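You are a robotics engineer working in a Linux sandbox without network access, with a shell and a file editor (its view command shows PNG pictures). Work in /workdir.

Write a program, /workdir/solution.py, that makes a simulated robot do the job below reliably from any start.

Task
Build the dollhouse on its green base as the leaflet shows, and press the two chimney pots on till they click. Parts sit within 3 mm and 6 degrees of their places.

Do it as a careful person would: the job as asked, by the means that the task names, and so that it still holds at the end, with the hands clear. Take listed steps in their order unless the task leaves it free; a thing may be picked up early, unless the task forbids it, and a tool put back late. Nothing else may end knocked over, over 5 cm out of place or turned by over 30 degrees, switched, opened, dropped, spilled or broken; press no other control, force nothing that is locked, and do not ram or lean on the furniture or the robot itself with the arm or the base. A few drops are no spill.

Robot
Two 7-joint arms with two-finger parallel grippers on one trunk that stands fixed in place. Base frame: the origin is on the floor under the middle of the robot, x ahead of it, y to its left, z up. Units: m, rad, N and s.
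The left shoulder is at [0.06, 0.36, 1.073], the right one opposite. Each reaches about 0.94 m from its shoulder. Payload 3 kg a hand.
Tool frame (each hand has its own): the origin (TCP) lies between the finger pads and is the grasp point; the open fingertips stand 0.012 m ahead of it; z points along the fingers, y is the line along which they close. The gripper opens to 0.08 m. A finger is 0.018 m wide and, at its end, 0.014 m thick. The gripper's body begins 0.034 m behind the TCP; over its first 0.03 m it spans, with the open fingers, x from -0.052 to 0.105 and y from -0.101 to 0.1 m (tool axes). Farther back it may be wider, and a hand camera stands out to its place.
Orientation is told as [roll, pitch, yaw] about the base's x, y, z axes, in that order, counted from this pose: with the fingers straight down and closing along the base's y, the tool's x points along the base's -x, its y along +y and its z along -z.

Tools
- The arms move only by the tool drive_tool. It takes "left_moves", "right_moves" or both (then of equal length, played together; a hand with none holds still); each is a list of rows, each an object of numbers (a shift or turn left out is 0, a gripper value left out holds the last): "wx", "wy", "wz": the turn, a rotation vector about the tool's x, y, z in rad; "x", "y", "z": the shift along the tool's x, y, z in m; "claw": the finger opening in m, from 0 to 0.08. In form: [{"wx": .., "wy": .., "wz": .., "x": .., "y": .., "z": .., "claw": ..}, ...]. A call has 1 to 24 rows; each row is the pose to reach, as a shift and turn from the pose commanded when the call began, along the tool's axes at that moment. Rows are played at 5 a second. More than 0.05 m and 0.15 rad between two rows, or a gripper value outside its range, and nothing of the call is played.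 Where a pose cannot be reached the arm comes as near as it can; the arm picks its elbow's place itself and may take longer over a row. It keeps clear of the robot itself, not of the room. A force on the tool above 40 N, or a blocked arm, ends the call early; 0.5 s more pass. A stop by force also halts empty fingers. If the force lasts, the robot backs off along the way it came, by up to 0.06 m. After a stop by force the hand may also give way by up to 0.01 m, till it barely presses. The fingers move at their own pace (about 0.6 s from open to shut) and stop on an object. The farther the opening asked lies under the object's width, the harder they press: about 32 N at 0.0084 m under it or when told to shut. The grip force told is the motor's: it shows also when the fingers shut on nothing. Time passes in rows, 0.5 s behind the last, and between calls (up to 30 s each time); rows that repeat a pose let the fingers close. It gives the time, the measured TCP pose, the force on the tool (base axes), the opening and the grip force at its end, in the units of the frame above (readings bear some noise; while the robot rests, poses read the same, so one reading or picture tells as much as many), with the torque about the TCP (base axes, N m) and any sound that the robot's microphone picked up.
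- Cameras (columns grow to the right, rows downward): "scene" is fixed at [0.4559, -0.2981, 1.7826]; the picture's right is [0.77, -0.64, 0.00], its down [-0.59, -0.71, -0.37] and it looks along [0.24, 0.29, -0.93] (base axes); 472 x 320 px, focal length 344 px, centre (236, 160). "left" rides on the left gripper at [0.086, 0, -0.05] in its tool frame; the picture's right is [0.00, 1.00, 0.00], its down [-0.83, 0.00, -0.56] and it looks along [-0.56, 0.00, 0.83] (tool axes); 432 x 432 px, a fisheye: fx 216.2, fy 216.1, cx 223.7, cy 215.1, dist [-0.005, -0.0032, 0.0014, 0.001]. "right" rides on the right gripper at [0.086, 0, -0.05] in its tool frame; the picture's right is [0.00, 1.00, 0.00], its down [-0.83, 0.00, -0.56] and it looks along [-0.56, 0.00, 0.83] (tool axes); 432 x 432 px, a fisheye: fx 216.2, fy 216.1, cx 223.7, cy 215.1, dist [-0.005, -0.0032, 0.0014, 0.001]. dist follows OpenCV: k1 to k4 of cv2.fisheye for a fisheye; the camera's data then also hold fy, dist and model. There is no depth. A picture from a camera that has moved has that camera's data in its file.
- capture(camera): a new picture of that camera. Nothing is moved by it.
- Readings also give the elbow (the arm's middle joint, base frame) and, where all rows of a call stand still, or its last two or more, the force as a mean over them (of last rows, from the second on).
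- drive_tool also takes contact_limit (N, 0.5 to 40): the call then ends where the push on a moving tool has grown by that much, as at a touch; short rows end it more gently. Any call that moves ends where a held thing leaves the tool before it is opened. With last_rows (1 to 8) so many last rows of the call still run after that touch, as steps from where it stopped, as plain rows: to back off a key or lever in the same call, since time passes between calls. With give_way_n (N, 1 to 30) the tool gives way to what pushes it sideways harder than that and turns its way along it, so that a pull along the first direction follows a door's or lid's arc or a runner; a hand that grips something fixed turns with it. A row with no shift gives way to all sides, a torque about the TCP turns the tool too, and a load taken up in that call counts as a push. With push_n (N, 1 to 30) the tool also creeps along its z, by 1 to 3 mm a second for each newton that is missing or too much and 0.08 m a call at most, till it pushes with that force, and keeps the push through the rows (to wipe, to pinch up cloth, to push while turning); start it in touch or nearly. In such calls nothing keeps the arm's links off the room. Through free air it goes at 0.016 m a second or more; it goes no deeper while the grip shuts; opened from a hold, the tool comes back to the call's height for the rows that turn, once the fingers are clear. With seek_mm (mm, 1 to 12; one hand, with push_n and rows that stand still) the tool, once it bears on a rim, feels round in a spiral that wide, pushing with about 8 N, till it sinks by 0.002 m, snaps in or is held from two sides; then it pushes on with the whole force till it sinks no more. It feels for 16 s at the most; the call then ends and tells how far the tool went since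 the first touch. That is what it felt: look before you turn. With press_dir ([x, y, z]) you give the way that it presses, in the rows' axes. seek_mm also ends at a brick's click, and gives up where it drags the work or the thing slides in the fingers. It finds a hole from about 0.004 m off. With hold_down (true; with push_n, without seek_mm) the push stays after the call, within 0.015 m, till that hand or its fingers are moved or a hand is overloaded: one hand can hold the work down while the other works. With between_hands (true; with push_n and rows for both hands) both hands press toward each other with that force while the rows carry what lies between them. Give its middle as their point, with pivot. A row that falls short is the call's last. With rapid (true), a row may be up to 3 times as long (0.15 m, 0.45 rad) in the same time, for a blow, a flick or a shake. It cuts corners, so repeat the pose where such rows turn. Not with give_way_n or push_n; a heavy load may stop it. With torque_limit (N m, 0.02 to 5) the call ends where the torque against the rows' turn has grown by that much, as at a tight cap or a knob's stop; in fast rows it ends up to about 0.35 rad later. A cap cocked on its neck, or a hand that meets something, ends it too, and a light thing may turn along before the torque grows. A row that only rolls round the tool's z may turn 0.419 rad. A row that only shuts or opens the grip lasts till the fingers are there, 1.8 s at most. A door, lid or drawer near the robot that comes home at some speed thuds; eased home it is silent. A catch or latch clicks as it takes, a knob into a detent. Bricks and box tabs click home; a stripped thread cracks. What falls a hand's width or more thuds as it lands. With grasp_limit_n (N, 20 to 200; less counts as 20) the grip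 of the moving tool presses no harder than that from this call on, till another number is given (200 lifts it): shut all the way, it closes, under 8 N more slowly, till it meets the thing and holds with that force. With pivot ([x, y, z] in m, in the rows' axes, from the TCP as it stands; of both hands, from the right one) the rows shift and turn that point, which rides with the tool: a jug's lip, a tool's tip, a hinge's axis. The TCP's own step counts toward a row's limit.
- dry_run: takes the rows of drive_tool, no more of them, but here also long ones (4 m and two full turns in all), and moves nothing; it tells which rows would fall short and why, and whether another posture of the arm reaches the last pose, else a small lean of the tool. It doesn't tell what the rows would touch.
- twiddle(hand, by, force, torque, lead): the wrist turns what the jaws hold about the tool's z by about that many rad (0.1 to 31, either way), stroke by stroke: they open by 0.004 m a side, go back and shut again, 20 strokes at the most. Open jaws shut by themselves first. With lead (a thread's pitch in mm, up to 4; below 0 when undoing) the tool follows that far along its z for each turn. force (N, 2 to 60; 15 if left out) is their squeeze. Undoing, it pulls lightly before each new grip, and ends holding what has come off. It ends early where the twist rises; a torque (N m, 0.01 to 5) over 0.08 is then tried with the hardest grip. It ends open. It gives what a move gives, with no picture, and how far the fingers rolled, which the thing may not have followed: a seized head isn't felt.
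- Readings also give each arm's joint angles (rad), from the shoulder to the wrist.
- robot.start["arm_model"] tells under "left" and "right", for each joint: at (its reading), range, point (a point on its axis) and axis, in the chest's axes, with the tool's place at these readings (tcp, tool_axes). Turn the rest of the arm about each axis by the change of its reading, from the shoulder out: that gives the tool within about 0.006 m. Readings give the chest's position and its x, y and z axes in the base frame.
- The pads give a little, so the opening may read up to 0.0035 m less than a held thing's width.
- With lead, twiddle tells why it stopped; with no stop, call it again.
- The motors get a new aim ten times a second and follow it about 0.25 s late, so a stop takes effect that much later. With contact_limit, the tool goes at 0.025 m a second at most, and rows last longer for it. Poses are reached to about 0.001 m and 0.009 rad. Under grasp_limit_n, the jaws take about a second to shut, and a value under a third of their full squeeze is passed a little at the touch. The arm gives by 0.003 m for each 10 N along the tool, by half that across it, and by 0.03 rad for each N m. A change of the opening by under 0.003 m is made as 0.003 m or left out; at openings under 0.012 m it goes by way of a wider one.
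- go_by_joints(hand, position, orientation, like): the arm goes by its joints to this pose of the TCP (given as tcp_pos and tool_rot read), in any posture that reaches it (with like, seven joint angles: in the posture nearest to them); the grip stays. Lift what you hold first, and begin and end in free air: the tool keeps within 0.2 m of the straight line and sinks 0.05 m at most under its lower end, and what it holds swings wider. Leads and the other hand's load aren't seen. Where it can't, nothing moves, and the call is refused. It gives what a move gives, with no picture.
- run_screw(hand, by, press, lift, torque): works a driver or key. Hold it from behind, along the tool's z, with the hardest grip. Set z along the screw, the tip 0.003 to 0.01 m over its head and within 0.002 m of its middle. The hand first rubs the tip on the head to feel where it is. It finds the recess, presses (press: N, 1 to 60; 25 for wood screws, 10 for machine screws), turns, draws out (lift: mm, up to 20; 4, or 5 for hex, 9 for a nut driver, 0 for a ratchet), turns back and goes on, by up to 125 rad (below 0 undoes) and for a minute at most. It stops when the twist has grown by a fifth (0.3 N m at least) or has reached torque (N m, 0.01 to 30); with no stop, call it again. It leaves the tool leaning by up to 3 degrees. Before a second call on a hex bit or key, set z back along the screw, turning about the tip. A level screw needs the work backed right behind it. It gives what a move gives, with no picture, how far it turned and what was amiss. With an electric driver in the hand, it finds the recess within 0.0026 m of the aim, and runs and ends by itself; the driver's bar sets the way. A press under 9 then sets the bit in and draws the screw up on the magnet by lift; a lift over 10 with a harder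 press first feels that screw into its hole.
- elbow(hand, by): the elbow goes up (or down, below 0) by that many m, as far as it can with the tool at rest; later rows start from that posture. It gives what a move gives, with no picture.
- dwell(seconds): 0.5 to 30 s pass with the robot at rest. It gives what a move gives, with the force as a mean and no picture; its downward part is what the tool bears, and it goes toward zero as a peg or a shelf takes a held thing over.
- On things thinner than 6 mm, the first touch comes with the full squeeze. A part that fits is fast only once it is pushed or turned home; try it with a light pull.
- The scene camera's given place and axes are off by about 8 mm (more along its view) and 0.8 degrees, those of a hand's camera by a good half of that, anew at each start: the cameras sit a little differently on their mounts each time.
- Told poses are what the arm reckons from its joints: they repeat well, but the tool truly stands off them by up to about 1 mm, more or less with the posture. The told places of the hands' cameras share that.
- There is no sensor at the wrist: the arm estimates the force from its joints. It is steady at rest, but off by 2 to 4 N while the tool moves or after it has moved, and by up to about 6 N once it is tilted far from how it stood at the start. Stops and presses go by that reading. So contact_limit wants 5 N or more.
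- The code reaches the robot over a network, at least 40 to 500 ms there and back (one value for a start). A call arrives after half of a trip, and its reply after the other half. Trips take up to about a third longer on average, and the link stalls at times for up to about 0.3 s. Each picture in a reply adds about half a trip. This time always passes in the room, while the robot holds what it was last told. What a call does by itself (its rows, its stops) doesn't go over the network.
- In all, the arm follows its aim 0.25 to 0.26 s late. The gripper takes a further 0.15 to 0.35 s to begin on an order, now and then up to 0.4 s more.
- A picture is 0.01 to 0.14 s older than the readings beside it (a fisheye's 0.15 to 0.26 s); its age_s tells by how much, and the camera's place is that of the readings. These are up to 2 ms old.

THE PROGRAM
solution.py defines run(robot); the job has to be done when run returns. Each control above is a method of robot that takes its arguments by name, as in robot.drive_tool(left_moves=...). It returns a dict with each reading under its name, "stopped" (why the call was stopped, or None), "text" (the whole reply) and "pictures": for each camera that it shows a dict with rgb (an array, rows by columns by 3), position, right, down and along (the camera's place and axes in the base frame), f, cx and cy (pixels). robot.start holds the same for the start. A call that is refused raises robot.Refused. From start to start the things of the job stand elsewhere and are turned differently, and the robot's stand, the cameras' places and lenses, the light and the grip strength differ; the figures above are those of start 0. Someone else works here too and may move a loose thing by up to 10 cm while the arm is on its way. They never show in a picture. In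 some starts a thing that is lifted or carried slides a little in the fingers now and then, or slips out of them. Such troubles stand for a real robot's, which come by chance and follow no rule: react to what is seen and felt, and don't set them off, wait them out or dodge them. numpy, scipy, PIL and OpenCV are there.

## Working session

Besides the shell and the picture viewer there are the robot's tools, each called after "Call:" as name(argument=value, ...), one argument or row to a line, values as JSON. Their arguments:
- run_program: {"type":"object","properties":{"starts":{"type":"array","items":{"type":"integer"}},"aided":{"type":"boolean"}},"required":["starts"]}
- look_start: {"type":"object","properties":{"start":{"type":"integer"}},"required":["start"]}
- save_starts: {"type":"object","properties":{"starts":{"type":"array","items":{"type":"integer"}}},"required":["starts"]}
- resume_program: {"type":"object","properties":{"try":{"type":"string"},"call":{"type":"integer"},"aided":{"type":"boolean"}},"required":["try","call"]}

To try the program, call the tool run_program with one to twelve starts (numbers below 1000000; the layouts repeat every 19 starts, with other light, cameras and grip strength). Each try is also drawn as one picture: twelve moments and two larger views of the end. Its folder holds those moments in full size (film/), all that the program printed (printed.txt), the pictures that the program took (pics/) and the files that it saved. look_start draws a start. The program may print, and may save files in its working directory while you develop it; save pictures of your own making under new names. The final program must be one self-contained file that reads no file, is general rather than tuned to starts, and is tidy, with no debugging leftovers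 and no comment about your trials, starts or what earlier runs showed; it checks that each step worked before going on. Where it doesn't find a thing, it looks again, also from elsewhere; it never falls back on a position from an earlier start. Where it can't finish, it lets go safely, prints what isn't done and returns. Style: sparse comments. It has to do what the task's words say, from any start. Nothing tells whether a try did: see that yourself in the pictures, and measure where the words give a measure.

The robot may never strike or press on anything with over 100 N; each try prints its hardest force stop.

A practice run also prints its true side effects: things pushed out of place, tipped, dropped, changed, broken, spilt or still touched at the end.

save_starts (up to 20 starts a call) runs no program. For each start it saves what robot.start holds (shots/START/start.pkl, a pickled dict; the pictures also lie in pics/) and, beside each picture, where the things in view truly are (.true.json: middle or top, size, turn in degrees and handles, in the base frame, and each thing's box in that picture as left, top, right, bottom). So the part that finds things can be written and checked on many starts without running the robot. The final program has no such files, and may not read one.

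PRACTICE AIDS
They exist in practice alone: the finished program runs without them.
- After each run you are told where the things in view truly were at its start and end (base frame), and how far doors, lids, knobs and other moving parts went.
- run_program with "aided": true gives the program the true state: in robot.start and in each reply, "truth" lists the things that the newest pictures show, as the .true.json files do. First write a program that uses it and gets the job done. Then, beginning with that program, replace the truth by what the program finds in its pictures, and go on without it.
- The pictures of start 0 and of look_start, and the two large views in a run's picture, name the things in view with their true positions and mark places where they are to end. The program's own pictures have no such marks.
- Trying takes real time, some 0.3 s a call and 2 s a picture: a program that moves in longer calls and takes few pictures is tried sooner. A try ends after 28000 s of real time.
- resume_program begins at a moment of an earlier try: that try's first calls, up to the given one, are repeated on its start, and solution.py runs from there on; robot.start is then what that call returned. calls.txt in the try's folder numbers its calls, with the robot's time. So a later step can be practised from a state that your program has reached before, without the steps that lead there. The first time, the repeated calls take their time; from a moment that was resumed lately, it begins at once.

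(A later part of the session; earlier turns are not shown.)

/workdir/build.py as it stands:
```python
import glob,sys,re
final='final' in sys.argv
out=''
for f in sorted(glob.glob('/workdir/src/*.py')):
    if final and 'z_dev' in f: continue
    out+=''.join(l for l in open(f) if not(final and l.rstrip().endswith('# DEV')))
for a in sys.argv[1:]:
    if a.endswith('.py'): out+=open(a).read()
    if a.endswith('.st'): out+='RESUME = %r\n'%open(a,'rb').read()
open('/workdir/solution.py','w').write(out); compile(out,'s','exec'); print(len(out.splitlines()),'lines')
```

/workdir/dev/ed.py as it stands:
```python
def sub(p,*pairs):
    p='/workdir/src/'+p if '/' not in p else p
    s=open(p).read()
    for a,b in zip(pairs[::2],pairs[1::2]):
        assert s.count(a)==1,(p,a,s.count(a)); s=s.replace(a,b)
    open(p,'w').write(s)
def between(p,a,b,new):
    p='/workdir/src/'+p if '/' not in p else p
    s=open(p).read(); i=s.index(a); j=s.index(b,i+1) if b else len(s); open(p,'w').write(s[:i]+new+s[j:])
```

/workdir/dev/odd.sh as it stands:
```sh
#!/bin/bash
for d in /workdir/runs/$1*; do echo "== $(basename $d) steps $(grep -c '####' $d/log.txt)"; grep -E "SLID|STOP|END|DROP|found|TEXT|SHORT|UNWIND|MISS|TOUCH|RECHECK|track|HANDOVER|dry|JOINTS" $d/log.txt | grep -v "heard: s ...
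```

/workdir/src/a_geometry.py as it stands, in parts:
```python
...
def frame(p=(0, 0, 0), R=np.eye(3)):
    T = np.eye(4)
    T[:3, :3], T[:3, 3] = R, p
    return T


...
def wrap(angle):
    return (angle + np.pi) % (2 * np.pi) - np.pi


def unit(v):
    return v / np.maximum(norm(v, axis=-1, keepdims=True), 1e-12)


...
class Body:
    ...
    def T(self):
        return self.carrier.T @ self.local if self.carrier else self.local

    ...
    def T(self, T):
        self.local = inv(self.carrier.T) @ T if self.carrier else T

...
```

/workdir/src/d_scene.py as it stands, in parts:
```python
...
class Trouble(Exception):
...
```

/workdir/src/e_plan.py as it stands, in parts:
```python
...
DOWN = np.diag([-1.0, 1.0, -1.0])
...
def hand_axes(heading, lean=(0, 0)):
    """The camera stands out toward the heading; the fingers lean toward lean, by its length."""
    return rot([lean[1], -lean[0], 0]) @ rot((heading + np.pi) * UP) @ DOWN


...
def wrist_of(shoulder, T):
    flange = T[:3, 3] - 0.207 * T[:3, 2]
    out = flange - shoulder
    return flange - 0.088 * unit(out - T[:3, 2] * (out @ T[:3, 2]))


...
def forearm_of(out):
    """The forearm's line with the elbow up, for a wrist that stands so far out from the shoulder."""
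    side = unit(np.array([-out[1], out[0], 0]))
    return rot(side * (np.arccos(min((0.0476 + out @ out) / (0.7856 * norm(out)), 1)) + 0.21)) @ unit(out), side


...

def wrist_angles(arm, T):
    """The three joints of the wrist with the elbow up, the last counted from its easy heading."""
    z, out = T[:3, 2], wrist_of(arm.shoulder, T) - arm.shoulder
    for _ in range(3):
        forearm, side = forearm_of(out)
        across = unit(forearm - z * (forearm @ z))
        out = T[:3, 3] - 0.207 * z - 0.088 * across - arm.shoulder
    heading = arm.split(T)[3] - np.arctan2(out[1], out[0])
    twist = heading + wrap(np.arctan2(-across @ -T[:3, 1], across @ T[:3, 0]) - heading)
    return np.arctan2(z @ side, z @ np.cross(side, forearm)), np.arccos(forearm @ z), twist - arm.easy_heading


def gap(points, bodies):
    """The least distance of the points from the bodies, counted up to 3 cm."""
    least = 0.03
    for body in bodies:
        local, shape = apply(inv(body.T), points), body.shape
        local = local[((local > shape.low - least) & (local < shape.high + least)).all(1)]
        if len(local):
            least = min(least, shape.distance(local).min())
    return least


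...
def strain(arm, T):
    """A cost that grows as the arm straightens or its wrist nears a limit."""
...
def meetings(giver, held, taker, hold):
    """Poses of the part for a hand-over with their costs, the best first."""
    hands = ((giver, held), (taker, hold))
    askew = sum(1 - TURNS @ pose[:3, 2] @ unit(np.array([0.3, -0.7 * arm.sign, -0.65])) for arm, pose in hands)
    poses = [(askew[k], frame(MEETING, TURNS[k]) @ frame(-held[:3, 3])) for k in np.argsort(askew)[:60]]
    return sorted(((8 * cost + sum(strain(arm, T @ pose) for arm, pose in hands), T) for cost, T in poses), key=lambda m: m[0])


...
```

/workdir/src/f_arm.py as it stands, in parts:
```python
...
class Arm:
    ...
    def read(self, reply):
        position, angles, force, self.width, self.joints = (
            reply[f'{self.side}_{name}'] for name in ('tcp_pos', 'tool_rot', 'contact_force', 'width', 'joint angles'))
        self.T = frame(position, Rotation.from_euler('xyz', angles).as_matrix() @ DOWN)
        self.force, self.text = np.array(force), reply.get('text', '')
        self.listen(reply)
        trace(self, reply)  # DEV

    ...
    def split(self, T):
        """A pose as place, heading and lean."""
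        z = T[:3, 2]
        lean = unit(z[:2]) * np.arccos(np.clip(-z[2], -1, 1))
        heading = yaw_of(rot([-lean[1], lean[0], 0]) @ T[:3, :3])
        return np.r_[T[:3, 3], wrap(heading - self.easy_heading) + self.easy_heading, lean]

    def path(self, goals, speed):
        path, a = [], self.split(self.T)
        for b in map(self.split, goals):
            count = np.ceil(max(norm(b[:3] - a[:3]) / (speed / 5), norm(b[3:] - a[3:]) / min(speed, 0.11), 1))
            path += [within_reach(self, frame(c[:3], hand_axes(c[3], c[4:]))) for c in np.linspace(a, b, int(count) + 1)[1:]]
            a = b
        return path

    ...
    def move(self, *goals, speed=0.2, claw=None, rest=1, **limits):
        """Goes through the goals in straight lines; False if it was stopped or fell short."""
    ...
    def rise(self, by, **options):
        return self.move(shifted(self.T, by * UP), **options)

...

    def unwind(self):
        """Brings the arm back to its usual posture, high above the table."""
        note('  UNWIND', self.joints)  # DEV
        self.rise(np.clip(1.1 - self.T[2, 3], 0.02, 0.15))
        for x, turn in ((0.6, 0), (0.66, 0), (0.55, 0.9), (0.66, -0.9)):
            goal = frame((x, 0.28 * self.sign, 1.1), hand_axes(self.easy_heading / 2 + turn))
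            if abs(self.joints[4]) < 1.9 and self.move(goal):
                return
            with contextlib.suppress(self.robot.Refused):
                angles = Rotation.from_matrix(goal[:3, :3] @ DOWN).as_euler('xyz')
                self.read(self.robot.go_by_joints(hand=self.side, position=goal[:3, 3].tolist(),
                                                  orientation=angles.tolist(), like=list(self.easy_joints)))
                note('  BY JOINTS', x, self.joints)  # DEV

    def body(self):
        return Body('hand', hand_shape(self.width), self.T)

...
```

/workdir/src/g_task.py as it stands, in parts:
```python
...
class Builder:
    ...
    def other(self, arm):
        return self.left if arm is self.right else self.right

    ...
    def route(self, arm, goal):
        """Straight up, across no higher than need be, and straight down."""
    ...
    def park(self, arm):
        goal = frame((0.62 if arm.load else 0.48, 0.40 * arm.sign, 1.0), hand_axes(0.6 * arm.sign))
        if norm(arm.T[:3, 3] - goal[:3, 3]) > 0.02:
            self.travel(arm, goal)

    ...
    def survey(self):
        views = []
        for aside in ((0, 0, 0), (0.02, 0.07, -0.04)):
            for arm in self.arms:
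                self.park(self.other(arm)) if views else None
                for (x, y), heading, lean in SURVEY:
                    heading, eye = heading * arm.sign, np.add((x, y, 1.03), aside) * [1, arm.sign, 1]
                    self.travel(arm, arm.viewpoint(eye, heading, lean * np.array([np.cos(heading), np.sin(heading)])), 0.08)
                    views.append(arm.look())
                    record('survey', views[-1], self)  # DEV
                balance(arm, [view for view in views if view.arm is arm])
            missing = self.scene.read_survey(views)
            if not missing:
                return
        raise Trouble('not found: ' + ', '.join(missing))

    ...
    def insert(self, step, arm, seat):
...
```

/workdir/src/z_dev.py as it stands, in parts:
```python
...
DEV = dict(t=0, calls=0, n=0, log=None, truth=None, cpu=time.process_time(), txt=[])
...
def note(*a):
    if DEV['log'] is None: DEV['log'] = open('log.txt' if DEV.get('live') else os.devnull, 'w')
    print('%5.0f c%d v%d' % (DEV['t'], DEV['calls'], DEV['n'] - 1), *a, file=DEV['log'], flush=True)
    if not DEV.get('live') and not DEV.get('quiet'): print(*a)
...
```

```bash
cd /workdir; cat > /tmp/e.py <<'EOF'
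import sys; sys.path.insert(0,'dev')
from ed import *
sub('src/e_plan.py','''    return sorted(((8 * cost + sum(strain(arm, T @ pose) for arm, pose in hands), T) for cost, T in poses), key=lambda m: m[0])
''','''    return sorted(((8 * cost + sum(wrist_strain(arm, T @ pose) for arm, pose in hands), T) for cost, T in poses), key=lambda m: m[0])
''')
between('src/e_plan.py','def wrist_angles','def gap(','''def wrist_strain(arm, T):
    """A cost that grows as the wrist's joints near their limits, for a hand that may point anywhere."""
    z, out = T[:3, 2], wrist_of(arm.shoulder, T) - arm.shoulder
    for _ in range(3):
        forearm, side = forearm_of(out)
        across = unit(forearm - z * (forearm @ z))
        out = T[:3, 3] - 0.207 * z - 0.088 * across - arm.shoulder
    heading = arm.split(T)[3] - np.arctan2(out[1], out[0])
    twist = heading + wrap(np.arctan2(across @ T[:3, 1], across @ T[:3, 0]) - heading) - arm.easy_heading
    roll, bend = np.arctan2(z @ side, z @ np.cross(side, forearm)), np.arccos(forearm @ z)
    return strain(arm, T) + 6 * (max(abs(roll) - 1.5, 0) + max(0.6 - bend, 0) + max(abs(twist) - 1.8, 0))


''')
between('src/f_arm.py','    def unwind','    def body','''    def is_wound(self):
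        return abs(self.joints[4]) > 2.4 or abs(self.joints[0]) > 2.0

    def unwind(self):
        """Brings the arm back to its usual posture, high above the table."""
        note('  UNWIND', self.joints)  # DEV
        self.rise(np.clip(1.1 - self.T[2, 3], 0.02, 0.15))
        for x, turn in ((0.6, 0), (0.66, 0), (0.55, 0.9), (0.66, -0.9), (0.6, 0)):
            goal = frame((x, 0.28 * self.sign, 1.1), hand_axes(self.easy_heading / 2 + turn))
            if not self.is_wound() and self.move(goal) and not self.is_wound():
                return
            with contextlib.suppress(self.robot.Refused):
                angles = Rotation.from_matrix(goal[:3, :3] @ DOWN).as_euler('xyz')
                self.read(self.robot.go_by_joints(hand=self.side, position=goal[:3, 3].tolist(),
                                                  orientation=angles.tolist(), like=list(self.easy_joints)))
                note('  BY JOINTS', x, self.joints)  # DEV

''')
sub('src/g_task.py','''        for _ in range(3):
            arrived = arm.move(*self.route(arm, goal), claw=claw, rest=2)
            if not arrived and not arm.short:
                raise Trouble(f'the {arm.side} hand met something on its way')
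            if arrived and abs(arm.joints[4]) < 2.4:
                return
''','''        for k in range(3):
            arrived = arm.move(*self.route(arm, goal), claw=claw, rest=2)
            if not arrived and not arm.short:
                raise Trouble(f'the {arm.side} hand met something on its way')
            if arrived and (k or not arm.is_wound()):
                return
''')
sub('src/g_task.py','''                self.park(self.other(arm)) if views else None
''','''                self.park(self.other(arm))
''')
EOF
python /tmp/e.py; cat dev/ed.py; python build.py; grep -h "joint angles" runs/022_start400/calls.txt | head -3; head -c 1500 runs/022_start400/calls.txt
```

```text
def sub(p,*pairs):
    p='/workdir/src/'+p if '/' not in p else p
    s=open(p).read()
    for a,b in zip(pairs[::2],pairs[1::2]):
        assert s.count(a)==1,(p,a,s.count(a)); s=s.replace(a,b)
    open(p,'w').write(s)
def between(p,a,b,new):
    p='/workdir/src/'+p if '/' not in p else p
    s=open(p).read(); i=s.index(a); j=s.index(b,i+1) if b else len(s); open(p,'w').write(s[:i]+new+s[j:])
1726 lines
1 2.9 s drive_tool
2 3.0 s capture
3 5.8 s drive_tool
4 6.0 s capture
5 9.2 s drive_tool
6 9.4 s capture
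7 13.9 s drive_tool
8 14.1 s capture
9 19.7 s drive_tool
10 19.9 s capture
11 22.9 s drive_tool
12 23.1 s capture
13 26.1 s drive_tool
14 26.4 s capture
15 29.8 s drive_tool
16 33.3 s drive_tool
17 33.5 s capture
18 36.5 s drive_tool
19 36.8 s capture
20 40.0 s drive_tool
21 40.2 s capture
22 44.6 s drive_tool
23 44.8 s capture
24 50.5 s drive_tool
25 50.6 s capture
26 53.7 s drive_tool
27 53.9 s capture
28 56.9 s drive_tool
29 57.1 s capture
30 90.9 s drive_tool
31 91.1 s capture
32 92.4 s drive_tool
33 95.5 s drive_tool
34 95.9 s capture
35 98.0 s drive_tool
36 99.8 s drive_tool
37 104.3 s drive_tool
38 104.5 s capture
39 105.8 s drive_tool
40 110.3 s drive_tool
41 112.0 s drive_tool
42 112.2 s capture
43 114.2 s drive_tool
44 114.4 s capture
45 116.5 s drive_tool
46 116.7 s capture
47 119.1 s drive_tool
48 125.6 s drive_tool
49 126.5 s drive_tool
50 128.2 s drive_tool
51 130.5 s drive_tool
52 130.7 s capture
53 135.6 s drive_tool
54 139.9 s drive_tool
55 140.1 s capture
56 141.5 s drive_tool
57 144.2 s drive_tool
58 144.3 s capture
59 147.0 s drive_tool
60 148.7 s drive_tool
61 152.4 s drive_tool
62 152.6 s capture
63 154.2 s drive_tool
64 158.7 s drive_tool
65 160.4 s drive_tool
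66 160.6 s capture
67 162.9 s drive_tool
68 163.2 s capture
69 165.7 s drive_tool
70 167.6 s drive_tool
71 169.9 s drive_tool
72 170.2 s capture
73 174.6 s drive_tool
74 174.8 s capture
75 176.
```

Call:
run_program(
  starts=[500,501,502,503,504,505,506,507,508,509,510,511],
)

```text
start 500: the program ran to its end; ended at 771 s after 400 calls; force stops 0; side effects: none; picture: runs/024_start500/film.png
truly, at the start (base frame, m): house base middle [0.828, -0.022, 0.729], turned -96.0 degrees; staircase middle [0.845, -0.43, 0.764], turned -98.0 degrees; door wall middle [0.839, 0.283, 0.769], turned -96.0 degrees; toy door middle [0.787, 0.391, 0.756], turned -96.0 degrees; toy window middle [0.78, 0.324, 0.746], turned -96.0 degrees; side wall middle [0.636, 0.367, 0.769], turned 1.0 degrees; inner wall middle [0.636, 0.329, 0.769], turned 1.0 degrees; side wall middle [0.636, 0.291, 0.769], turned 1.0 degrees; house floor middle [0.645, -0.002, 0.742], turned -100.0 degrees; window wall middle [0.889, 0.279, 0.769], turned -96.0 degrees; toy window middle [0.773, 0.256, 0.746], turned -96.0 degrees; toy window middle [0.767, 0.188, 0.746], turned -96.0 degrees; side wall middle [0.637, 0.253, 0.769], turned 1.0 degrees; inner wall middle [0.637, 0.215, 0.769], turned 1.0 degrees; side wall middle [0.638, 0.177, 0.769], turned 1.0 degrees; house floor middle [0.826, -0.273, 0.742], turned -90.0 degrees
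truly, at the end (base frame, m): house base middle [0.78, 0.028, 0.729], turned -101.0 degrees; staircase middle [0.773, 0.002, 0.768], turned -100.0 degrees; door wall middle [0.826, 0.019, 0.773], turned -101.0 degrees; toy door middle [0.835, 0.066, 0.776], turned -101.0 degrees; toy window middle [0.835, 0.067, 0.865], turned -101.0 degrees; side wall middle [0.794, 0.118, 0.852], turned -10.0 degrees; inner wall middle [0.777, 0.029, 0.852], turned -11.0 degrees; side wall middle [0.76, -0.061, 0.852], turned -11.0 degrees; house floor middle [0.781, 0.028, 0.812], turned -101.0 degrees; window wall middle [0.826, 0.02, 0.852], turned -101.0 degrees; toy window middle [0.817, -0.028, 0.865], turned -101.0 degrees; toy window middle [0.817, -0.028, 0.786], turned -101.0 degrees; side wall middle [0.794, 0.118, 0.773], turned -11.0 degrees; inner wall middle [0.777, 0.028, 0.773], turned -10.0 degrees; side wall middle [0.76, -0.061, 0.773], turned -11.0 degrees; house floor middle [0.781, 0.028, 0.891], turned -101.0 degrees
The dollhouse is built and both pots have clicked.

start 501: the program ran to its end; ended at 918 s after 427 calls; force stops 0; side effects: none; picture: runs/024_start501/film.png
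truly, at the start (base frame, m): house base middle [0.814, -0.003, 0.729], turned -99.0 degrees; staircase middle [0.855, -0.4, 0.764], turned -89.0 degrees; door wall middle [0.849, 0.293, 0.769], turned -89.0 degrees; toy door middle [0.784, 0.394, 0.756], turned -89.0 degrees; toy window middle [0.786, 0.326, 0.746], turned -89.0 degrees; side wall middle [0.624, 0.407, 0.769], turned 16.0 degrees; inner wall middle [0.634, 0.37, 0.769], turned 16.0 degrees; side wall middle [0.645, 0.334, 0.769], turned 16.0 degrees; house floor middle [0.63, 0.041, 0.742], turned -89.0 degrees; window wall middle [0.899, 0.294, 0.769], turned -89.0 degrees; toy window middle [0.787, 0.258, 0.746], turned -89.0 degrees; toy window middle [0.788, 0.19, 0.746], turned -89.0 degrees; side wall middle [0.655, 0.297, 0.769], turned 16.0 degrees; inner wall middle [0.666, 0.261, 0.769], turned 16.0 degrees; side wall middle [0.676, 0.224, 0.769], turned 16.0 degrees; house floor middle [0.813, -0.239, 0.742], turned -90.0 degrees
truly, at the end (base frame, m): house base middle [0.771, 0.03, 0.729], turned -98.0 degrees; staircase middle [0.765, 0.003, 0.768], turned -98.0 degrees; door wall middle [0.817, 0.023, 0.773], turned -98.0 degrees; toy door middle [0.824, 0.071, 0.776], turned -98.0 degrees; toy window middle [0.825, 0.071, 0.865], turned -98.0 degrees; side wall middle [0.782, 0.12, 0.852], turned -9.0 degrees; inner wall middle [0.768, 0.031, 0.852], turned -8.0 degrees; side wall middle [0.755, -0.06, 0.852], turned -9.0 degrees; house floor middle [0.773, 0.03, 0.812], turned -98.0 degrees; window wall middle [0.818, 0.023, 0.852], turned -98.0 degrees; toy window middle [0.811, -0.024, 0.869], turned -98.0 degrees; toy window middle [0.81, -0.025, 0.786], turned -98.0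 degrees; side wall middle [0.781, 0.121, 0.773], turned -8.0 degrees; inner wall middle [0.768, 0.031, 0.773], turned -9.0 degrees; side wall middle [0.755, -0.06, 0.773], turned -9.0 degrees; house floor middle [0.772, 0.029, 0.893], turned -98.0 degrees
The dollhouse is built and both pots have clicked.

start 502: the program ran to its end; ended at 1062 s after 453 calls; force stops 0; side effects: none; picture: runs/024_start502/film.png
truly, at the start (base frame, m): house base middle [0.812, -0.003, 0.729], turned -93.0 degrees; staircase middle [0.84, -0.41, 0.764], turned -99.0 degrees; door wall middle [0.839, 0.31, 0.769], turned -89.0 degrees; toy door middle [0.775, 0.412, 0.756], turned -89.0 degrees; toy window middle [0.776, 0.344, 0.746], turned -89.0 degrees; side wall middle [0.626, 0.346, 0.769], turned -1.0 degrees; inner wall middle [0.625, 0.308, 0.769], turned -1.0 degrees; side wall middle [0.625, 0.27, 0.769], turned -1.0 degrees; house floor middle [0.652, 0.003, 0.742], turned -81.0 degrees; window wall middle [0.889, 0.311, 0.769], turned -89.0 degrees; toy window middle [0.777, 0.276, 0.746], turned -89.0 degrees; toy window middle [0.778, 0.208, 0.746], turned -89.0 degrees; side wall middle [0.624, 0.232, 0.769], turned -1.0 degrees; inner wall middle [0.624, 0.194, 0.769], turned -1.0 degrees; side wall middle [0.623, 0.156, 0.769], turned -1.0 degrees; house floor middle [0.83, -0.259, 0.742], turned -95.0 degrees
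truly, at the end (base frame, m): house base middle [0.781, 0.049, 0.729], turned -87.0 degrees; staircase middle [0.781, 0.022, 0.768], turned -86.0 degrees; door wall middle [0.828, 0.052, 0.773], turned -87.0 degrees; side wall middle [0.774, 0.14, 0.852], turned 3.0 degrees; inner wall middle [0.778, 0.049, 0.852], turned 3.0 degrees; side wall middle [0.783, -0.042, 0.852], turned 3.0 degrees; house floor middle [0.782, 0.049, 0.812], turned -87.0 degrees; side wall middle [0.773, 0.14, 0.773], turned 3.0 degrees; inner wall middle [0.778, 0.049, 0.773], turned 3.0 degrees; side wall middle [0.783, -0.042, 0.773], turned 3.0 degrees; house roof middle [0.777, 0.05, 0.927], turned -87.0 degrees; chimney pot middle [0.779, -0.018, 0.968], turned 56.0 degrees; chimney pot middle [0.772, 0.118, 0.968], turned 16.0 degrees; wall holder middle [0.625, 0.25, 0.727], turned -91.0 degrees; board rest middle [0.669, -0.277, 0.729], turned -95.0 degrees; pram body middle [0.659, -0.653, 0.745], turned -90.0 degrees
The dollhouse is built and both pots have clicked.

start 503: the program ran to its end; ended at 167 s after 55 calls; force stops 0; side effects: none; picture: runs/024_start503/film.png
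truly, at the start (base frame, m): house base middle [0.849, -0.018, 0.729], turned -92.0 degrees; staircase middle [0.883, -0.455, 0.764], turned -66.0 degrees; door wall middle [0.838, 0.287, 0.769], turned -101.0 degrees; toy door middle [0.796, 0.4, 0.756], turned -101.0 degrees; toy window middle [0.783, 0.333, 0.746], turned -101.0 degrees; side wall middle [0.64, 0.429, 0.769], turned -4.0 degrees; inner wall middle [0.637, 0.391, 0.769], turned -4.0 degrees; side wall middle [0.634, 0.353, 0.769], turned -4.0 degrees; house floor middle [0.628, 0.042, 0.742], turned -79.0 degrees; window wall middle [0.887, 0.277, 0.769], turned -101.0 degrees; toy window middle [0.769, 0.266, 0.746], turned -101.0 degrees; toy window middle [0.756, 0.199, 0.746], turned -101.0 degrees; side wall middle [0.631, 0.315, 0.769], turned -4.0 degrees; inner wall middle [0.628, 0.277, 0.769], turned -4.0 degrees; side wall middle [0.625, 0.24, 0.769], turned -4.0 degrees; house floor middle [0.832, -0.25, 0.742], turned -89.0 degrees
truly, at the end (base frame, m): house base middle [0.849, -0.018, 0.729], turned -92.0 degrees; staircase middle [0.906, -0.372, 0.75], turned -110.0 degrees; door wall middle [0.838, 0.287, 0.769], turned -101.0 degrees; toy door middle [0.796, 0.4, 0.756], turned -101.0 degrees; toy window middle [0.783, 0.333, 0.746], turned -101.0 degrees; side wall middle [0.64, 0.429, 0.769], turned -4.0 degrees; inner wall middle [0.637, 0.391, 0.769], turned -4.0 degrees; side wall middle [0.634, 0.353, 0.769], turned -4.0 degrees; house floor middle [0.628, 0.042, 0.742], turned -79.0 degrees; window wall middle [0.887, 0.277, 0.769], turned -101.0 degrees; toy window middle [0.769, 0.266, 0.746], turned -101.0 degrees; toy window middle [0.756, 0.199, 0.746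], turned -101.0 degrees; side wall middle [0.631, 0.315, 0.769], turned -4.0 degrees; inner wall middle [0.628, 0.277, 0.769], turned -4.0 degrees; side wall middle [0.625, 0.24, 0.769], turned -4.0 degrees; house floor middle [0.831, -0.248, 0.742], turned -88.0 degrees
Stopped: no grasp on the staircase is in reach. Not done: staircase, door wall, door, window, side wall, side wall, inner wall, floor, window wall, window, window, side wall, side wall, inner wall, floor, roof, chimney pot, chimney pot

start 504: the program ran to its end; ended at 1097 s after 522 calls; force stops 0; side effects: none; picture: runs/024_start504/film.png
truly, at the start (base frame, m): house base middle [0.819, -0.011, 0.729], turned -80.0 degrees; staircase middle [0.857, -0.408, 0.764], turned -77.0 degrees; door wall middle [0.832, 0.278, 0.769], turned -87.0 degrees; toy door middle [0.763, 0.376, 0.756], turned -87.0 degrees; toy window middle [0.767, 0.308, 0.746], turned -87.0 degrees; side wall middle [0.621, 0.404, 0.769], turned 0.0 degrees; inner wall middle [0.621, 0.366, 0.769], turned 0.0 degrees; side wall middle [0.621, 0.328, 0.769], turned 0.0 degrees; house floor middle [0.624, -0.034, 0.742], turned -96.0 degrees; window wall middle [0.882, 0.281, 0.769], turned -87.0 degrees; toy window middle [0.771, 0.24, 0.746], turned -87.0 degrees; toy window middle [0.775, 0.173, 0.746], turned -87.0 degrees; side wall middle [0.62, 0.29, 0.769], turned 0.0 degrees; inner wall middle [0.62, 0.252, 0.769], turned 0.0 degrees; side wall middle [0.62, 0.214, 0.769], turned 0.0 degrees; house floor middle [0.852, -0.248, 0.742], turned -89.0 degrees
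truly, at the end (base frame, m): house base middle [0.758, 0.016, 0.729], turned -94.0 degrees; staircase middle [0.754, -0.011, 0.768], turned -95.0 degrees; door wall middle [0.805, 0.013, 0.773], turned -94.0 degrees; toy door middle [0.808, 0.061, 0.776], turned -94.0 degrees; toy window middle [0.808, 0.061, 0.865], turned -95.0 degrees; side wall middle [0.761, 0.107, 0.852], turned -4.0 degrees; inner wall middle [0.755, 0.017, 0.852], turned -4.0 degrees; side wall middle [0.748, -0.074, 0.852], turned -4.0 degrees; house floor middle [0.759, 0.016, 0.812], turned -94.0 degrees; window wall middle [0.805, 0.013, 0.852], turned -94.0 degrees; toy window middle [0.802, -0.034, 0.865], turned -94.0 degrees; toy window middle [0.801, -0.034, 0.786], turned -94.0 degrees; side wall middle [0.761, 0.108, 0.773], turned -4.0 degrees; inner wall middle [0.755, 0.016, 0.773], turned -4.0 degrees; side wall middle [0.748, -0.074, 0.773], turned -4.0 degrees; house floor middle [0.759, 0.017, 0.892], turned -94.0 degrees
Stopped: the chimney pot could not be set. Not done: chimney pot

start 505: the program ran to its end; ended at 747 s after 388 calls; force stops 0; side effects: none; picture: runs/024_start505/film.png
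truly, at the start (base frame, m): house base middle [0.839, -0.026, 0.729], turned -81.0 degrees; staircase middle [0.844, -0.451, 0.764], turned -92.0 degrees; door wall middle [0.82, 0.289, 0.769], turned -90.0 degrees; toy door middle [0.758, 0.392, 0.756], turned -90.0 degrees; toy window middle [0.758, 0.324, 0.746], turned -90.0 degrees; side wall middle [0.629, 0.414, 0.769], turned 9.0 degrees; inner wall middle [0.635, 0.376, 0.769], turned 9.0 degrees; side wall middle [0.641, 0.339, 0.769], turned 9.0 degrees; house floor middle [0.65, 0.001, 0.742], turned -96.0 degrees; window wall middle [0.87, 0.289, 0.769], turned -90.0 degrees; toy window middle [0.757, 0.256, 0.746], turned -90.0 degrees; toy window middle [0.757, 0.188, 0.746], turned -90.0 degrees; side wall middle [0.648, 0.301, 0.769], turned 9.0 degrees; inner wall middle [0.654, 0.264, 0.769], turned 9.0 degrees; side wall middle [0.66, 0.226, 0.769], turned 9.0 degrees; house floor middle [0.83, -0.278, 0.742], turned -91.0 degrees
truly, at the end (base frame, m): house base middle [0.778, 0.028, 0.729], turned -97.0 degrees; staircase middle [0.774, 0.001, 0.768], turned -96.0 degrees; door wall middle [0.825, 0.023, 0.773], turned -97.0 degrees; toy door middle [0.831, 0.07, 0.776], turned -96.0 degrees; toy window middle [0.832, 0.07, 0.865], turned -97.0 degrees; side wall middle [0.787, 0.119, 0.852], turned -7.0 degrees; inner wall middle [0.776, 0.028, 0.852], turned -7.0 degrees; side wall middle [0.765, -0.062, 0.852], turned -6.0 degrees; house floor middle [0.78, 0.028, 0.812], turned -97.0 degrees; window wall middle [0.826, 0.023, 0.852], turned -97.0 degrees; toy window middle [0.82, -0.025, 0.865], turned -97.0 degrees; toy window middle [0.819, -0.025, 0.786], turned -96.0 degrees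; side wall middle [0.786, 0.119, 0.773], turned -6.0 degrees; inner wall middle [0.775, 0.028, 0.773], turned -6.0 degrees; side wall middle [0.765, -0.062, 0.773], turned -6.0 degrees; house floor middle [0.78, 0.028, 0.891], turned -97.0 degrees
The dollhouse is built and both pots have clicked.

start 506: the program ran to its end; ended at 1013 s after 501 calls; force stops 0; side effects: none; picture: runs/024_start506/film.png
truly, at the start (base frame, m): house base middle [0.835, -0.024, 0.729], turned -92.0 degrees; staircase middle [0.86, -0.435, 0.764], turned -101.0 degrees; door wall middle [0.819, 0.284, 0.769], turned -88.0 degrees; toy door middle [0.752, 0.383, 0.756], turned -88.0 degrees; toy window middle [0.755, 0.315, 0.746], turned -88.0 degrees; side wall middle [0.629, 0.379, 0.769], turned 4.0 degrees; inner wall middle [0.632, 0.341, 0.769], turned 4.0 degrees; side wall middle [0.634, 0.303, 0.769], turned 4.0 degrees; house floor middle [0.663, 0.008, 0.742], turned -91.0 degrees; window wall middle [0.869, 0.285, 0.769], turned -88.0 degrees; toy window middle [0.757, 0.247, 0.746], turned -88.0 degrees; toy window middle [0.759, 0.179, 0.746], turned -88.0 degrees; side wall middle [0.637, 0.265, 0.769], turned 4.0 degrees; inner wall middle [0.64, 0.228, 0.769], turned 4.0 degrees; side wall middle [0.643, 0.19, 0.769], turned 4.0 degrees; house floor middle [0.819, -0.27, 0.742], turned -102.0 degrees
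truly, at the end (base frame, m): house base middle [0.79, 0.024, 0.729], turned -92.0 degrees; staircase middle [0.787, -0.003, 0.768], turned -92.0 degrees; door wall middle [0.837, 0.022, 0.773], turned -92.0 degrees; toy door middle [0.838, 0.07, 0.776], turned -92.0 degrees; toy window middle [0.838, 0.07, 0.865], turned -92.0 degrees; side wall middle [0.791, 0.115, 0.852], turned -2.0 degrees; inner wall middle [0.787, 0.024, 0.852], turned -2.0 degrees; side wall middle [0.784, -0.067, 0.852], turned -2.0 degrees; house floor middle [0.791, 0.024, 0.812], turned -92.0 degrees; window wall middle [0.837, 0.022, 0.852], turned -92.0 degrees; toy window middle [0.836, -0.026, 0.865], turned -92.0 degrees; toy window middle [0.835, -0.026, 0.786], turned -92.0 degrees; side wall middle [0.79, 0.114, 0.773], turned -2.0 degrees; inner wall middle [0.787, 0.024, 0.773], turned -2.0 degrees; side wall middle [0.784, -0.067, 0.773], turned -1.0 degrees; house floor middle [0.791, 0.024, 0.891], turned -92.0 degrees
The dollhouse is built and both pots have clicked.

start 507: the program ran to its end; ended at 875 s after 393 calls; force stops 0; side effects: none; picture: runs/024_start507/film.png
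truly, at the start (base frame, m): house base middle [0.82, -0.013, 0.729], turned -89.0 degrees; staircase middle [0.847, -0.428, 0.764], turned -94.0 degrees; door wall middle [0.862, 0.289, 0.769], turned -86.0 degrees; toy door middle [0.793, 0.387, 0.756], turned -86.0 degrees; toy window middle [0.797, 0.319, 0.746], turned -86.0 degrees; side wall middle [0.615, 0.368, 0.769], turned 4.0 degrees; inner wall middle [0.618, 0.33, 0.769], turned 4.0 degrees; side wall middle [0.62, 0.292, 0.769], turned 4.0 degrees; house floor middle [0.648, 0.016, 0.742], turned -95.0 degrees; window wall middle [0.912, 0.292, 0.769], turned -86.0 degrees; toy window middle [0.801, 0.251, 0.746], turned -86.0 degrees; toy window middle [0.806, 0.183, 0.746], turned -86.0 degrees; side wall middle [0.622, 0.255, 0.769], turned 4.0 degrees; inner wall middle [0.625, 0.217, 0.769], turned 4.0 degrees; side wall middle [0.627, 0.179, 0.769], turned 4.0 degrees; house floor middle [0.779, -0.273, 0.742], turned -85.0 degrees
truly, at the end (base frame, m): house base middle [0.775, 0.026, 0.729], turned -95.0 degrees; staircase middle [0.77, 0.0, 0.768], turned -94.0 degrees; door wall middle [0.821, 0.022, 0.773], turned -95.0 degrees; toy door middle [0.826, 0.07, 0.776], turned -95.0 degrees; toy window middle [0.825, 0.071, 0.865], turned -95.0 degrees; side wall middle [0.779, 0.118, 0.852], turned -5.0 degrees; inner wall middle [0.772, 0.027, 0.852], turned -5.0 degrees; side wall middle [0.764, -0.063, 0.852], turned -5.0 degrees; house floor middle [0.776, 0.027, 0.812], turned -95.0 degrees; window wall middle [0.822, 0.023, 0.852], turned -95.0 degrees; toy window middle [0.817, -0.024, 0.865], turned -95.0 degrees; toy window middle [0.817, -0.025, 0.786], turned -95.0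 degrees; side wall middle [0.78, 0.117, 0.773], turned -5.0 degrees; inner wall middle [0.772, 0.027, 0.773], turned -5.0 degrees; side wall middle [0.764, -0.064, 0.773], turned -5.0 degrees; house floor middle [0.776, 0.027, 0.891], turned -95.0 degrees
The dollhouse is built and both pots have clicked.

start 508: the program ran to its end; ended at 815 s after 401 calls; force stops 0; side effects: none; picture: runs/024_start508/film.png
truly, at the start (base frame, m): house base middle [0.835, -0.022, 0.729], turned -81.0 degrees; staircase middle [0.86, -0.437, 0.764], turned -98.0 degrees; door wall middle [0.852, 0.28, 0.769], turned -78.0 degrees; toy door middle [0.769, 0.367, 0.756], turned -78.0 degrees; toy window middle [0.784, 0.3, 0.746], turned -78.0 degrees; side wall middle [0.659, 0.422, 0.769], turned -11.0 degrees; inner wall middle [0.652, 0.384, 0.769], turned -11.0 degrees; side wall middle [0.644, 0.347, 0.769], turned -11.0 degrees; house floor middle [0.644, 0.089, 0.742], turned -93.0 degrees; window wall middle [0.901, 0.291, 0.769], turned -78.0 degrees; toy window middle [0.798, 0.234, 0.746], turned -78.0 degrees; toy window middle [0.812, 0.167, 0.746], turned -78.0 degrees; side wall middle [0.637, 0.31, 0.769], turned -11.0 degrees; inner wall middle [0.629, 0.273, 0.769], turned -11.0 degrees; side wall middle [0.622, 0.236, 0.769], turned -11.0 degrees; house floor middle [0.846, -0.264, 0.742], turned -80.0 degrees
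truly, at the end (base frame, m): house base middle [0.775, 0.012, 0.729], turned -104.0 degrees; staircase middle [0.767, -0.014, 0.768], turned -103.0 degrees; door wall middle [0.82, 0.001, 0.773], turned -104.0 degrees; toy door middle [0.832, 0.047, 0.776], turned -104.0 degrees; toy window middle [0.832, 0.048, 0.865], turned -104.0 degrees; side wall middle [0.795, 0.101, 0.852], turned -14.0 degrees; inner wall middle [0.772, 0.014, 0.852], turned -14.0 degrees; side wall middle [0.75, -0.075, 0.852], turned -14.0 degrees; house floor middle [0.776, 0.012, 0.812], turned -104.0 degrees; window wall middle [0.821, 0.001, 0.852], turned -104.0 degrees; toy window middle [0.809, -0.045, 0.865], turned -104.0 degrees; side wall middle [0.794, 0.101, 0.773], turned -14.0 degrees; inner wall middle [0.772, 0.013, 0.773], turned -14.0 degrees; side wall middle [0.75, -0.075, 0.773], turned -14.0 degrees; house floor middle [0.776, 0.013, 0.891], turned -104.0 degrees; house roof middle [0.772, 0.014, 0.925], turned -104.0 degrees
The dollhouse is built and both pots have clicked.

start 509: the program ran to its end; ended at 809 s after 400 calls; force stops 0; side effects: none; picture: runs/024_start509/film.png
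truly, at the start (base frame, m): house base middle [0.806, -0.026, 0.729], turned -83.0 degrees; staircase middle [0.865, -0.42, 0.764], turned -82.0 degrees; door wall middle [0.862, 0.302, 0.769], turned -92.0 degrees; toy door middle [0.804, 0.407, 0.756], turned -92.0 degrees; toy window middle [0.801, 0.339, 0.746], turned -92.0 degrees; side wall middle [0.623, 0.399, 0.769], turned 25.0 degrees; inner wall middle [0.639, 0.365, 0.769], turned 25.0 degrees; side wall middle [0.655, 0.331, 0.769], turned 25.0 degrees; house floor middle [0.634, -0.029, 0.742], turned -88.0 degrees; window wall middle [0.912, 0.3, 0.769], turned -92.0 degrees; toy window middle [0.798, 0.271, 0.746], turned -92.0 degrees; toy window middle [0.795, 0.203, 0.746], turned -92.0 degrees; side wall middle [0.671, 0.296, 0.769], turned 25.0 degrees; inner wall middle [0.687, 0.262, 0.769], turned 25.0 degrees; side wall middle [0.703, 0.227, 0.769], turned 25.0 degrees; house floor middle [0.834, -0.27, 0.742], turned -87.0 degrees
truly, at the end (base frame, m): house base middle [0.758, 0.042, 0.729], turned -89.0 degrees; staircase middle [0.757, 0.016, 0.768], turned -89.0 degrees; door wall middle [0.805, 0.043, 0.773], turned -89.0 degrees; toy door middle [0.804, 0.092, 0.776], turned -89.0 degrees; toy window middle [0.805, 0.091, 0.865], turned -89.0 degrees; side wall middle [0.754, 0.133, 0.852], turned 1.0 degrees; inner wall middle [0.755, 0.042, 0.852], turned 1.0 degrees; side wall middle [0.757, -0.049, 0.852], turned 1.0 degrees; house floor middle [0.759, 0.042, 0.812], turned -89.0 degrees; window wall middle [0.805, 0.043, 0.852], turned -89.0 degrees; toy window middle [0.806, -0.005, 0.865], turned -89.0 degrees; toy window middle [0.806, -0.005, 0.786], turned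 -89.0 degrees; side wall middle [0.753, 0.133, 0.773], turned 1.0 degrees; inner wall middle [0.755, 0.042, 0.773], turned 1.0 degrees; side wall middle [0.757, -0.049, 0.773], turned 2.0 degrees; house floor middle [0.759, 0.042, 0.891], turned -89.0 degrees
The dollhouse is built and both pots have clicked.

start 510: the program ran to its end; ended at 834 s after 436 calls; force stops 0; side effects: none; picture: runs/024_start510/film.png
truly, at the start (base frame, m): house base middle [0.828, 0.007, 0.729], turned -92.0 degrees; staircase middle [0.88, -0.465, 0.764], turned -80.0 degrees; door wall middle [0.835, 0.292, 0.769], turned -96.0 degrees; toy door middle [0.783, 0.4, 0.756], turned -96.0 degrees; toy window middle [0.776, 0.332, 0.746], turned -96.0 degrees; side wall middle [0.648, 0.387, 0.769], turned 0.0 degrees; inner wall middle [0.648, 0.349, 0.769], turned 0.0 degrees; side wall middle [0.648, 0.311, 0.769], turned 0.0 degrees; house floor middle [0.683, -0.036, 0.742], turned -90.0 degrees; window wall middle [0.884, 0.287, 0.769], turned -96.0 degrees; toy window middle [0.769, 0.264, 0.746], turned -96.0 degrees; toy window middle [0.762, 0.197, 0.746], turned -96.0 degrees; side wall middle [0.647, 0.273, 0.769], turned 0.0 degrees; inner wall middle [0.647, 0.235, 0.769], turned 0.0 degrees; side wall middle [0.647, 0.197, 0.769], turned 0.0 degrees; house floor middle [0.811, -0.262, 0.742], turned -98.0 degrees
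truly, at the end (base frame, m): house base middle [0.807, 0.031, 0.729], turned -91.0 degrees; staircase middle [0.805, 0.004, 0.768], turned -90.0 degrees; door wall middle [0.854, 0.03, 0.773], turned -91.0 degrees; toy door middle [0.856, 0.078, 0.776], turned -91.0 degrees; toy window middle [0.855, 0.079, 0.865], turned -90.0 degrees; side wall middle [0.805, 0.123, 0.852], turned -1.0 degrees; inner wall middle [0.804, 0.031, 0.852], turned -1.0 degrees; side wall middle [0.803, -0.06, 0.852], turned 0.0 degrees; house floor middle [0.808, 0.031, 0.812], turned -91.0 degrees; window wall middle [0.854, 0.031, 0.852], turned -91.0 degrees; toy window middle [0.853, -0.017, 0.865], turned -91.0 degrees; side wall middle [0.805, 0.122, 0.773], turned 0.0 degrees; inner wall middle [0.804, 0.031, 0.773], turned 0.0 degrees; side wall middle [0.803, -0.06, 0.773], turned -1.0 degrees; house floor middle [0.808, 0.031, 0.891], turned -91.0 degrees; house roof middle [0.804, 0.031, 0.925], turned -91.0 degrees
The dollhouse is built and both pots have clicked.

start 511: the program ran to its end; ended at 914 s after 418 calls; force stops 0; side effects: none; picture: runs/024_start511/film.png
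truly, at the start (base frame, m): house base middle [0.813, -0.033, 0.729], turned -86.0 degrees; staircase middle [0.842, -0.424, 0.764], turned -103.0 degrees; door wall middle [0.84, 0.301, 0.769], turned -90.0 degrees; toy door middle [0.777, 0.403, 0.756], turned -90.0 degrees; toy window middle [0.777, 0.335, 0.746], turned -90.0 degrees; side wall middle [0.644, 0.418, 0.769], turned -4.0 degrees; inner wall middle [0.642, 0.38, 0.769], turned -4.0 degrees; side wall middle [0.639, 0.342, 0.769], turned -4.0 degrees; house floor middle [0.633, 0.066, 0.742], turned -70.0 degrees; window wall middle [0.89, 0.301, 0.769], turned -90.0 degrees; toy window middle [0.777, 0.267, 0.746], turned -90.0 degrees; toy window middle [0.778, 0.199, 0.746], turned -90.0 degrees; side wall middle [0.637, 0.304, 0.769], turned -4.0 degrees; inner wall middle [0.634, 0.266, 0.769], turned -4.0 degrees; side wall middle [0.632, 0.228, 0.769], turned -4.0 degrees; house floor middle [0.814, -0.27, 0.742], turned -93.0 degrees
truly, at the end (base frame, m): house base middle [0.79, 0.043, 0.729], turned -91.0 degrees; staircase middle [0.788, 0.016, 0.768], turned -90.0 degrees; door wall middle [0.837, 0.043, 0.773], turned -91.0 degrees; toy door middle [0.838, 0.091, 0.776], turned -91.0 degrees; toy window middle [0.838, 0.091, 0.865], turned -91.0 degrees; side wall middle [0.789, 0.135, 0.852], turned -1.0 degrees; inner wall middle [0.787, 0.044, 0.852], turned -1.0 degrees; side wall middle [0.785, -0.047, 0.852], turned -1.0 degrees; house floor middle [0.791, 0.044, 0.812], turned -91.0 degrees; window wall middle [0.837, 0.043, 0.852], turned -91.0 degrees; toy window middle [0.835, -0.005, 0.865], turned -91.0 degrees; toy window middle [0.836, -0.005, 0.786], turned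 -91.0 degrees; side wall middle [0.789, 0.134, 0.773], turned -1.0 degrees; inner wall middle [0.787, 0.043, 0.773], turned -1.0 degrees; side wall middle [0.785, -0.048, 0.773], turned -1.0 degrees; house floor middle [0.791, 0.044, 0.892], turned -91.0 degrees
The dollhouse is built and both pots have clicked.
```

```bash
cd /workdir; dev/odd.sh 024_start5 200 24
```

```text
== 024_start500 steps 18
c17 v6 UNWIND [-2.22, 0.513, 2.136, 2.55, -0.531, 0.953, -2.241]
c19 v6 BY JOINTS 0.6 [0.223, -0.028, -0.075, 2.028, -0.005, 1.14, -2.044]
c69 v24 RECHECK 0.65 [0.2 -0.0 -0.8|4 -3 12]
== 024_start501 steps 18
c17 v6 UNWIND [-2.231, 0.504, 2.149, 2.552, -0.522, 0.949, -2.236]
c19 v6 BY JOINTS 0.6 [0.03, -0.026, 0.115, 2.025, 0.003, 1.141, -2.051]
c45 v16 held 0.43/52 [1.1 0.9 2.2|-1 -6 -0] SLID 0.81/44 [-6.9 1.0 18.5|-0 42 1]
c68 v24 RECHECK 0.66 [0.1 0.3 -0.9|6 -1 2]
c239 v74 STOP row 4 (left hand): the held thing left the tool [ 0.7 1.9 -1. ]
c239 v74 DROP 14 window hand [0.787 0.258 0.897] rest [0.787 0.258 0.745]
c248 v78 track window 0.84 [0.773 0.34 0.742] up [-0.02 -1. 0.02]
c256 v80 HANDOVER to right cost 10.8 [0. 0. 0.039] [-0. -0.26 -0.97]
c258 v80 dry left every row is in reach
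c258 v80 dry right every row is in reach
c417 v127 STOP row 7 (right hand): touch [-2.4 -1. 0.9]
== 024_start502 steps 18
c214 v68 STOP row 13 (left hand): the held thing left the tool [0.1 2.2 1. ]
c214 v68 TEXT heard: thud
c214 v68 DROP 15 window hand [0.819 0.126 0.968] rest [0.775 0.345 0.745]
c225 v72 track window 0.85 [0.778 0.203 0.741] up [ 0.05 -1. 0.04]
c233 v74 HANDOVER to right cost 13.7 [0. 0. 0.003] [ 0. -1. 0.]
c234 v74 dry left every row is in reach
c234 v74 dry right every row is in reach
c235 v74 JOINTS left [-0.492, 0.545, 0.899, 1.988, 1.625, 1.121, -2.562]
c245 v77 HANDOVER to left cost 3.4 [0. 0. 0.039] [-0. -0.16 -0.99]
c246 v77 dry right every row is in reach
c246 v77 dry left left hand would fall short: row 22 (row 22: the arm would meet the other arm; short by 0.009 m and 0.0 rad; another posture of the arm reaches the las
c246 v77 dry right every row is in reach
c246 v77 dry left left hand would fall short: row 18 (row 18: the arm would meet the other arm; short by 0.007 m and 0.0 rad; another posture of the arm reaches the las
c246 v77 dry right every row is in reach
c246 v77 dry left left hand would fall short: row 16, 17, 18, 19 (row 16: the arm would meet the other arm; short by 0.003 m and 0.0 rad; no clear posture reaches the l
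c246 v77 dry right every row is in reach
c246 v77 dry left every row is in reach
c263 v82 STOP row 7 (left hand): touch [-0.4 0.3 0.7]
c401 v124 STOP row 9 (right hand): touch [-0.8 -1.3 0.6]
c420 v129 RECHECK 0.78 [-0.7 0.4 1.5|-5 -12 0]
== 024_start503 steps 1
c40 v15 STOP row 4 (right hand): the held thing left the tool [-0.7 0. 1.5]
c40 v15 DROP 9 staircase hand [ 0.873 -0.431 0.865] rest [ 0.883 -0.455 0.763]
c51 v19 track staircase 0.76 [ 0.906 -0.372 0.75 ] up [ 0.76 -0.65 -0. ]
c51 v19 END Trouble('no grasp on the staircase is in reach')
== 024_start504 steps 18
c41 v16 held 0.38/40 [-0.4 0.3 -0.7|-0 -2 -0] SLID 0.79/49 [-8.7 0.4 13.8|-0 4 1]
c180 v58 STOP row 6 (left hand): touch [ 0.9 -2.6 1.1]
c201 v64 held 0.48/297 [-0.6 0.6 -1.1|0 6 4] SLID 0.76/308 [-0.4 0.7 1.8|-2 69 1]
c388 v120 STOP row 9 (right hand): the held thing left the tool [ 0.7 0. -0.2]
c388 v120 TEXT heard: thud
c388 v120 DROP 8 chimney pot hand [ 0.693 -0.41 0.845] rest [ 0.684 -0.46 0.732]
c399 v124 track chimney pot 0.82 [ 0.747 -0.564 0.734] up [-0.02 0.03 1. ]
c403 v125 STOP row 18 (right hand): touch [1.5 1.1 0. ]
c404 v126 MISS True [2.4 0.5 -8.2|-0 -3 -0]
c416 v130 track chimney pot 0.81 [ 0.747 -0.564 0.734] up [-0.01 0.02 1. ]
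c420 v131 STOP row 18 (right hand): touch [-0.4 0.8 1.6]
c421 v132 MISS True [1.9 -1.5 -7.6|-1 -3 -1]
c433 v136 track chimney pot 0.80 [ 0.747 -0.564 0.734] up [ 0.03 -0.01 1. ]
c437 v137 STOP row 19 (right hand): touch [-0.2 0.8 1.7]
c438 v138 MISS True [1.8 -0.8 -7.1|5 4 -2]
c450 v142 track chimney pot 0.80 [ 0.747 -0.564 0.734] up [-0.03 -0. 1. ]
c454 v143 STOP row 18 (right hand): touch [1.6 1. 1.6]
c455 v144 MISS True [2.0 -0.3 -7.7|-3 -2 -5]
c467 v148 track chimney pot 0.81 [ 0.747 -0.564 0.734] up [ 0.02 -0.02 1. ]
c471 v149 STOP row 19 (right hand): touch [-0.3 0.2 2.1]
c472 v150 MISS True [1.7 -0.4 -7.0|5 3 3]
c484 v154 track chimney pot 0.81 [ 0.747 -0.564 0.733] up [-0.02 -0.02 1. ]
c488 v155 STOP row 19 (right hand): touch [-0.9 -0.2 0.5]
c489 v156 MISS True [1.5 -1.8 -7.4|-1 3 -1]
== 024_start505 steps 18
== 024_start506 steps 18
c48 v18 STOP row 8 (right hand): touch [ 0.4 2. -0.1]
c254 v82 MISS False [-0.6 -0.0 -0.1|4 -8 -4]
c264 v86 found long rack moved by [8. 1.]
c270 v88 MISS False [0.3 -0.5 0.9|5 0 1]
c280 v92 found long rack moved by [8. 0.]
c286 v94 MISS False [-0.9 0.2 0.1|2 -4 3]
c296 v98 found long rack moved by [8. 1.]
c302 v100 MISS False [-0.1 -0.5 -0.6|5 -2 1]
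c312 v104 found long rack moved by [7. 0.]
c318 v106 MISS False [0.5 0.5 -0.4|-2 -2 1]
c328 v110 found long rack moved by [8. 0.]
c334 v112 MISS False [-0.1 -0.4 0.4|-1 1 -1]
c344 v116 found long rack moved by [8. 0.]
== 024_start507 steps 18
== 024_start508 steps 18
== 024_start509 steps 18
== 024_start510 steps 18
c257 v84 MISS False [0.9 -0.2 -0.1|-1 -3 1]
c268 v88 found long rack moved by [ 8. -0.]
== 024_start511 steps 18
c153 v51 STOP row 5 (left hand): touch [ 0.7 -0.2 1. ]
c251 v83 MISS False [-0.4 -0.3 0.4|5 -0 -2]
c262 v87 found long rack moved by [8. 1.]
```

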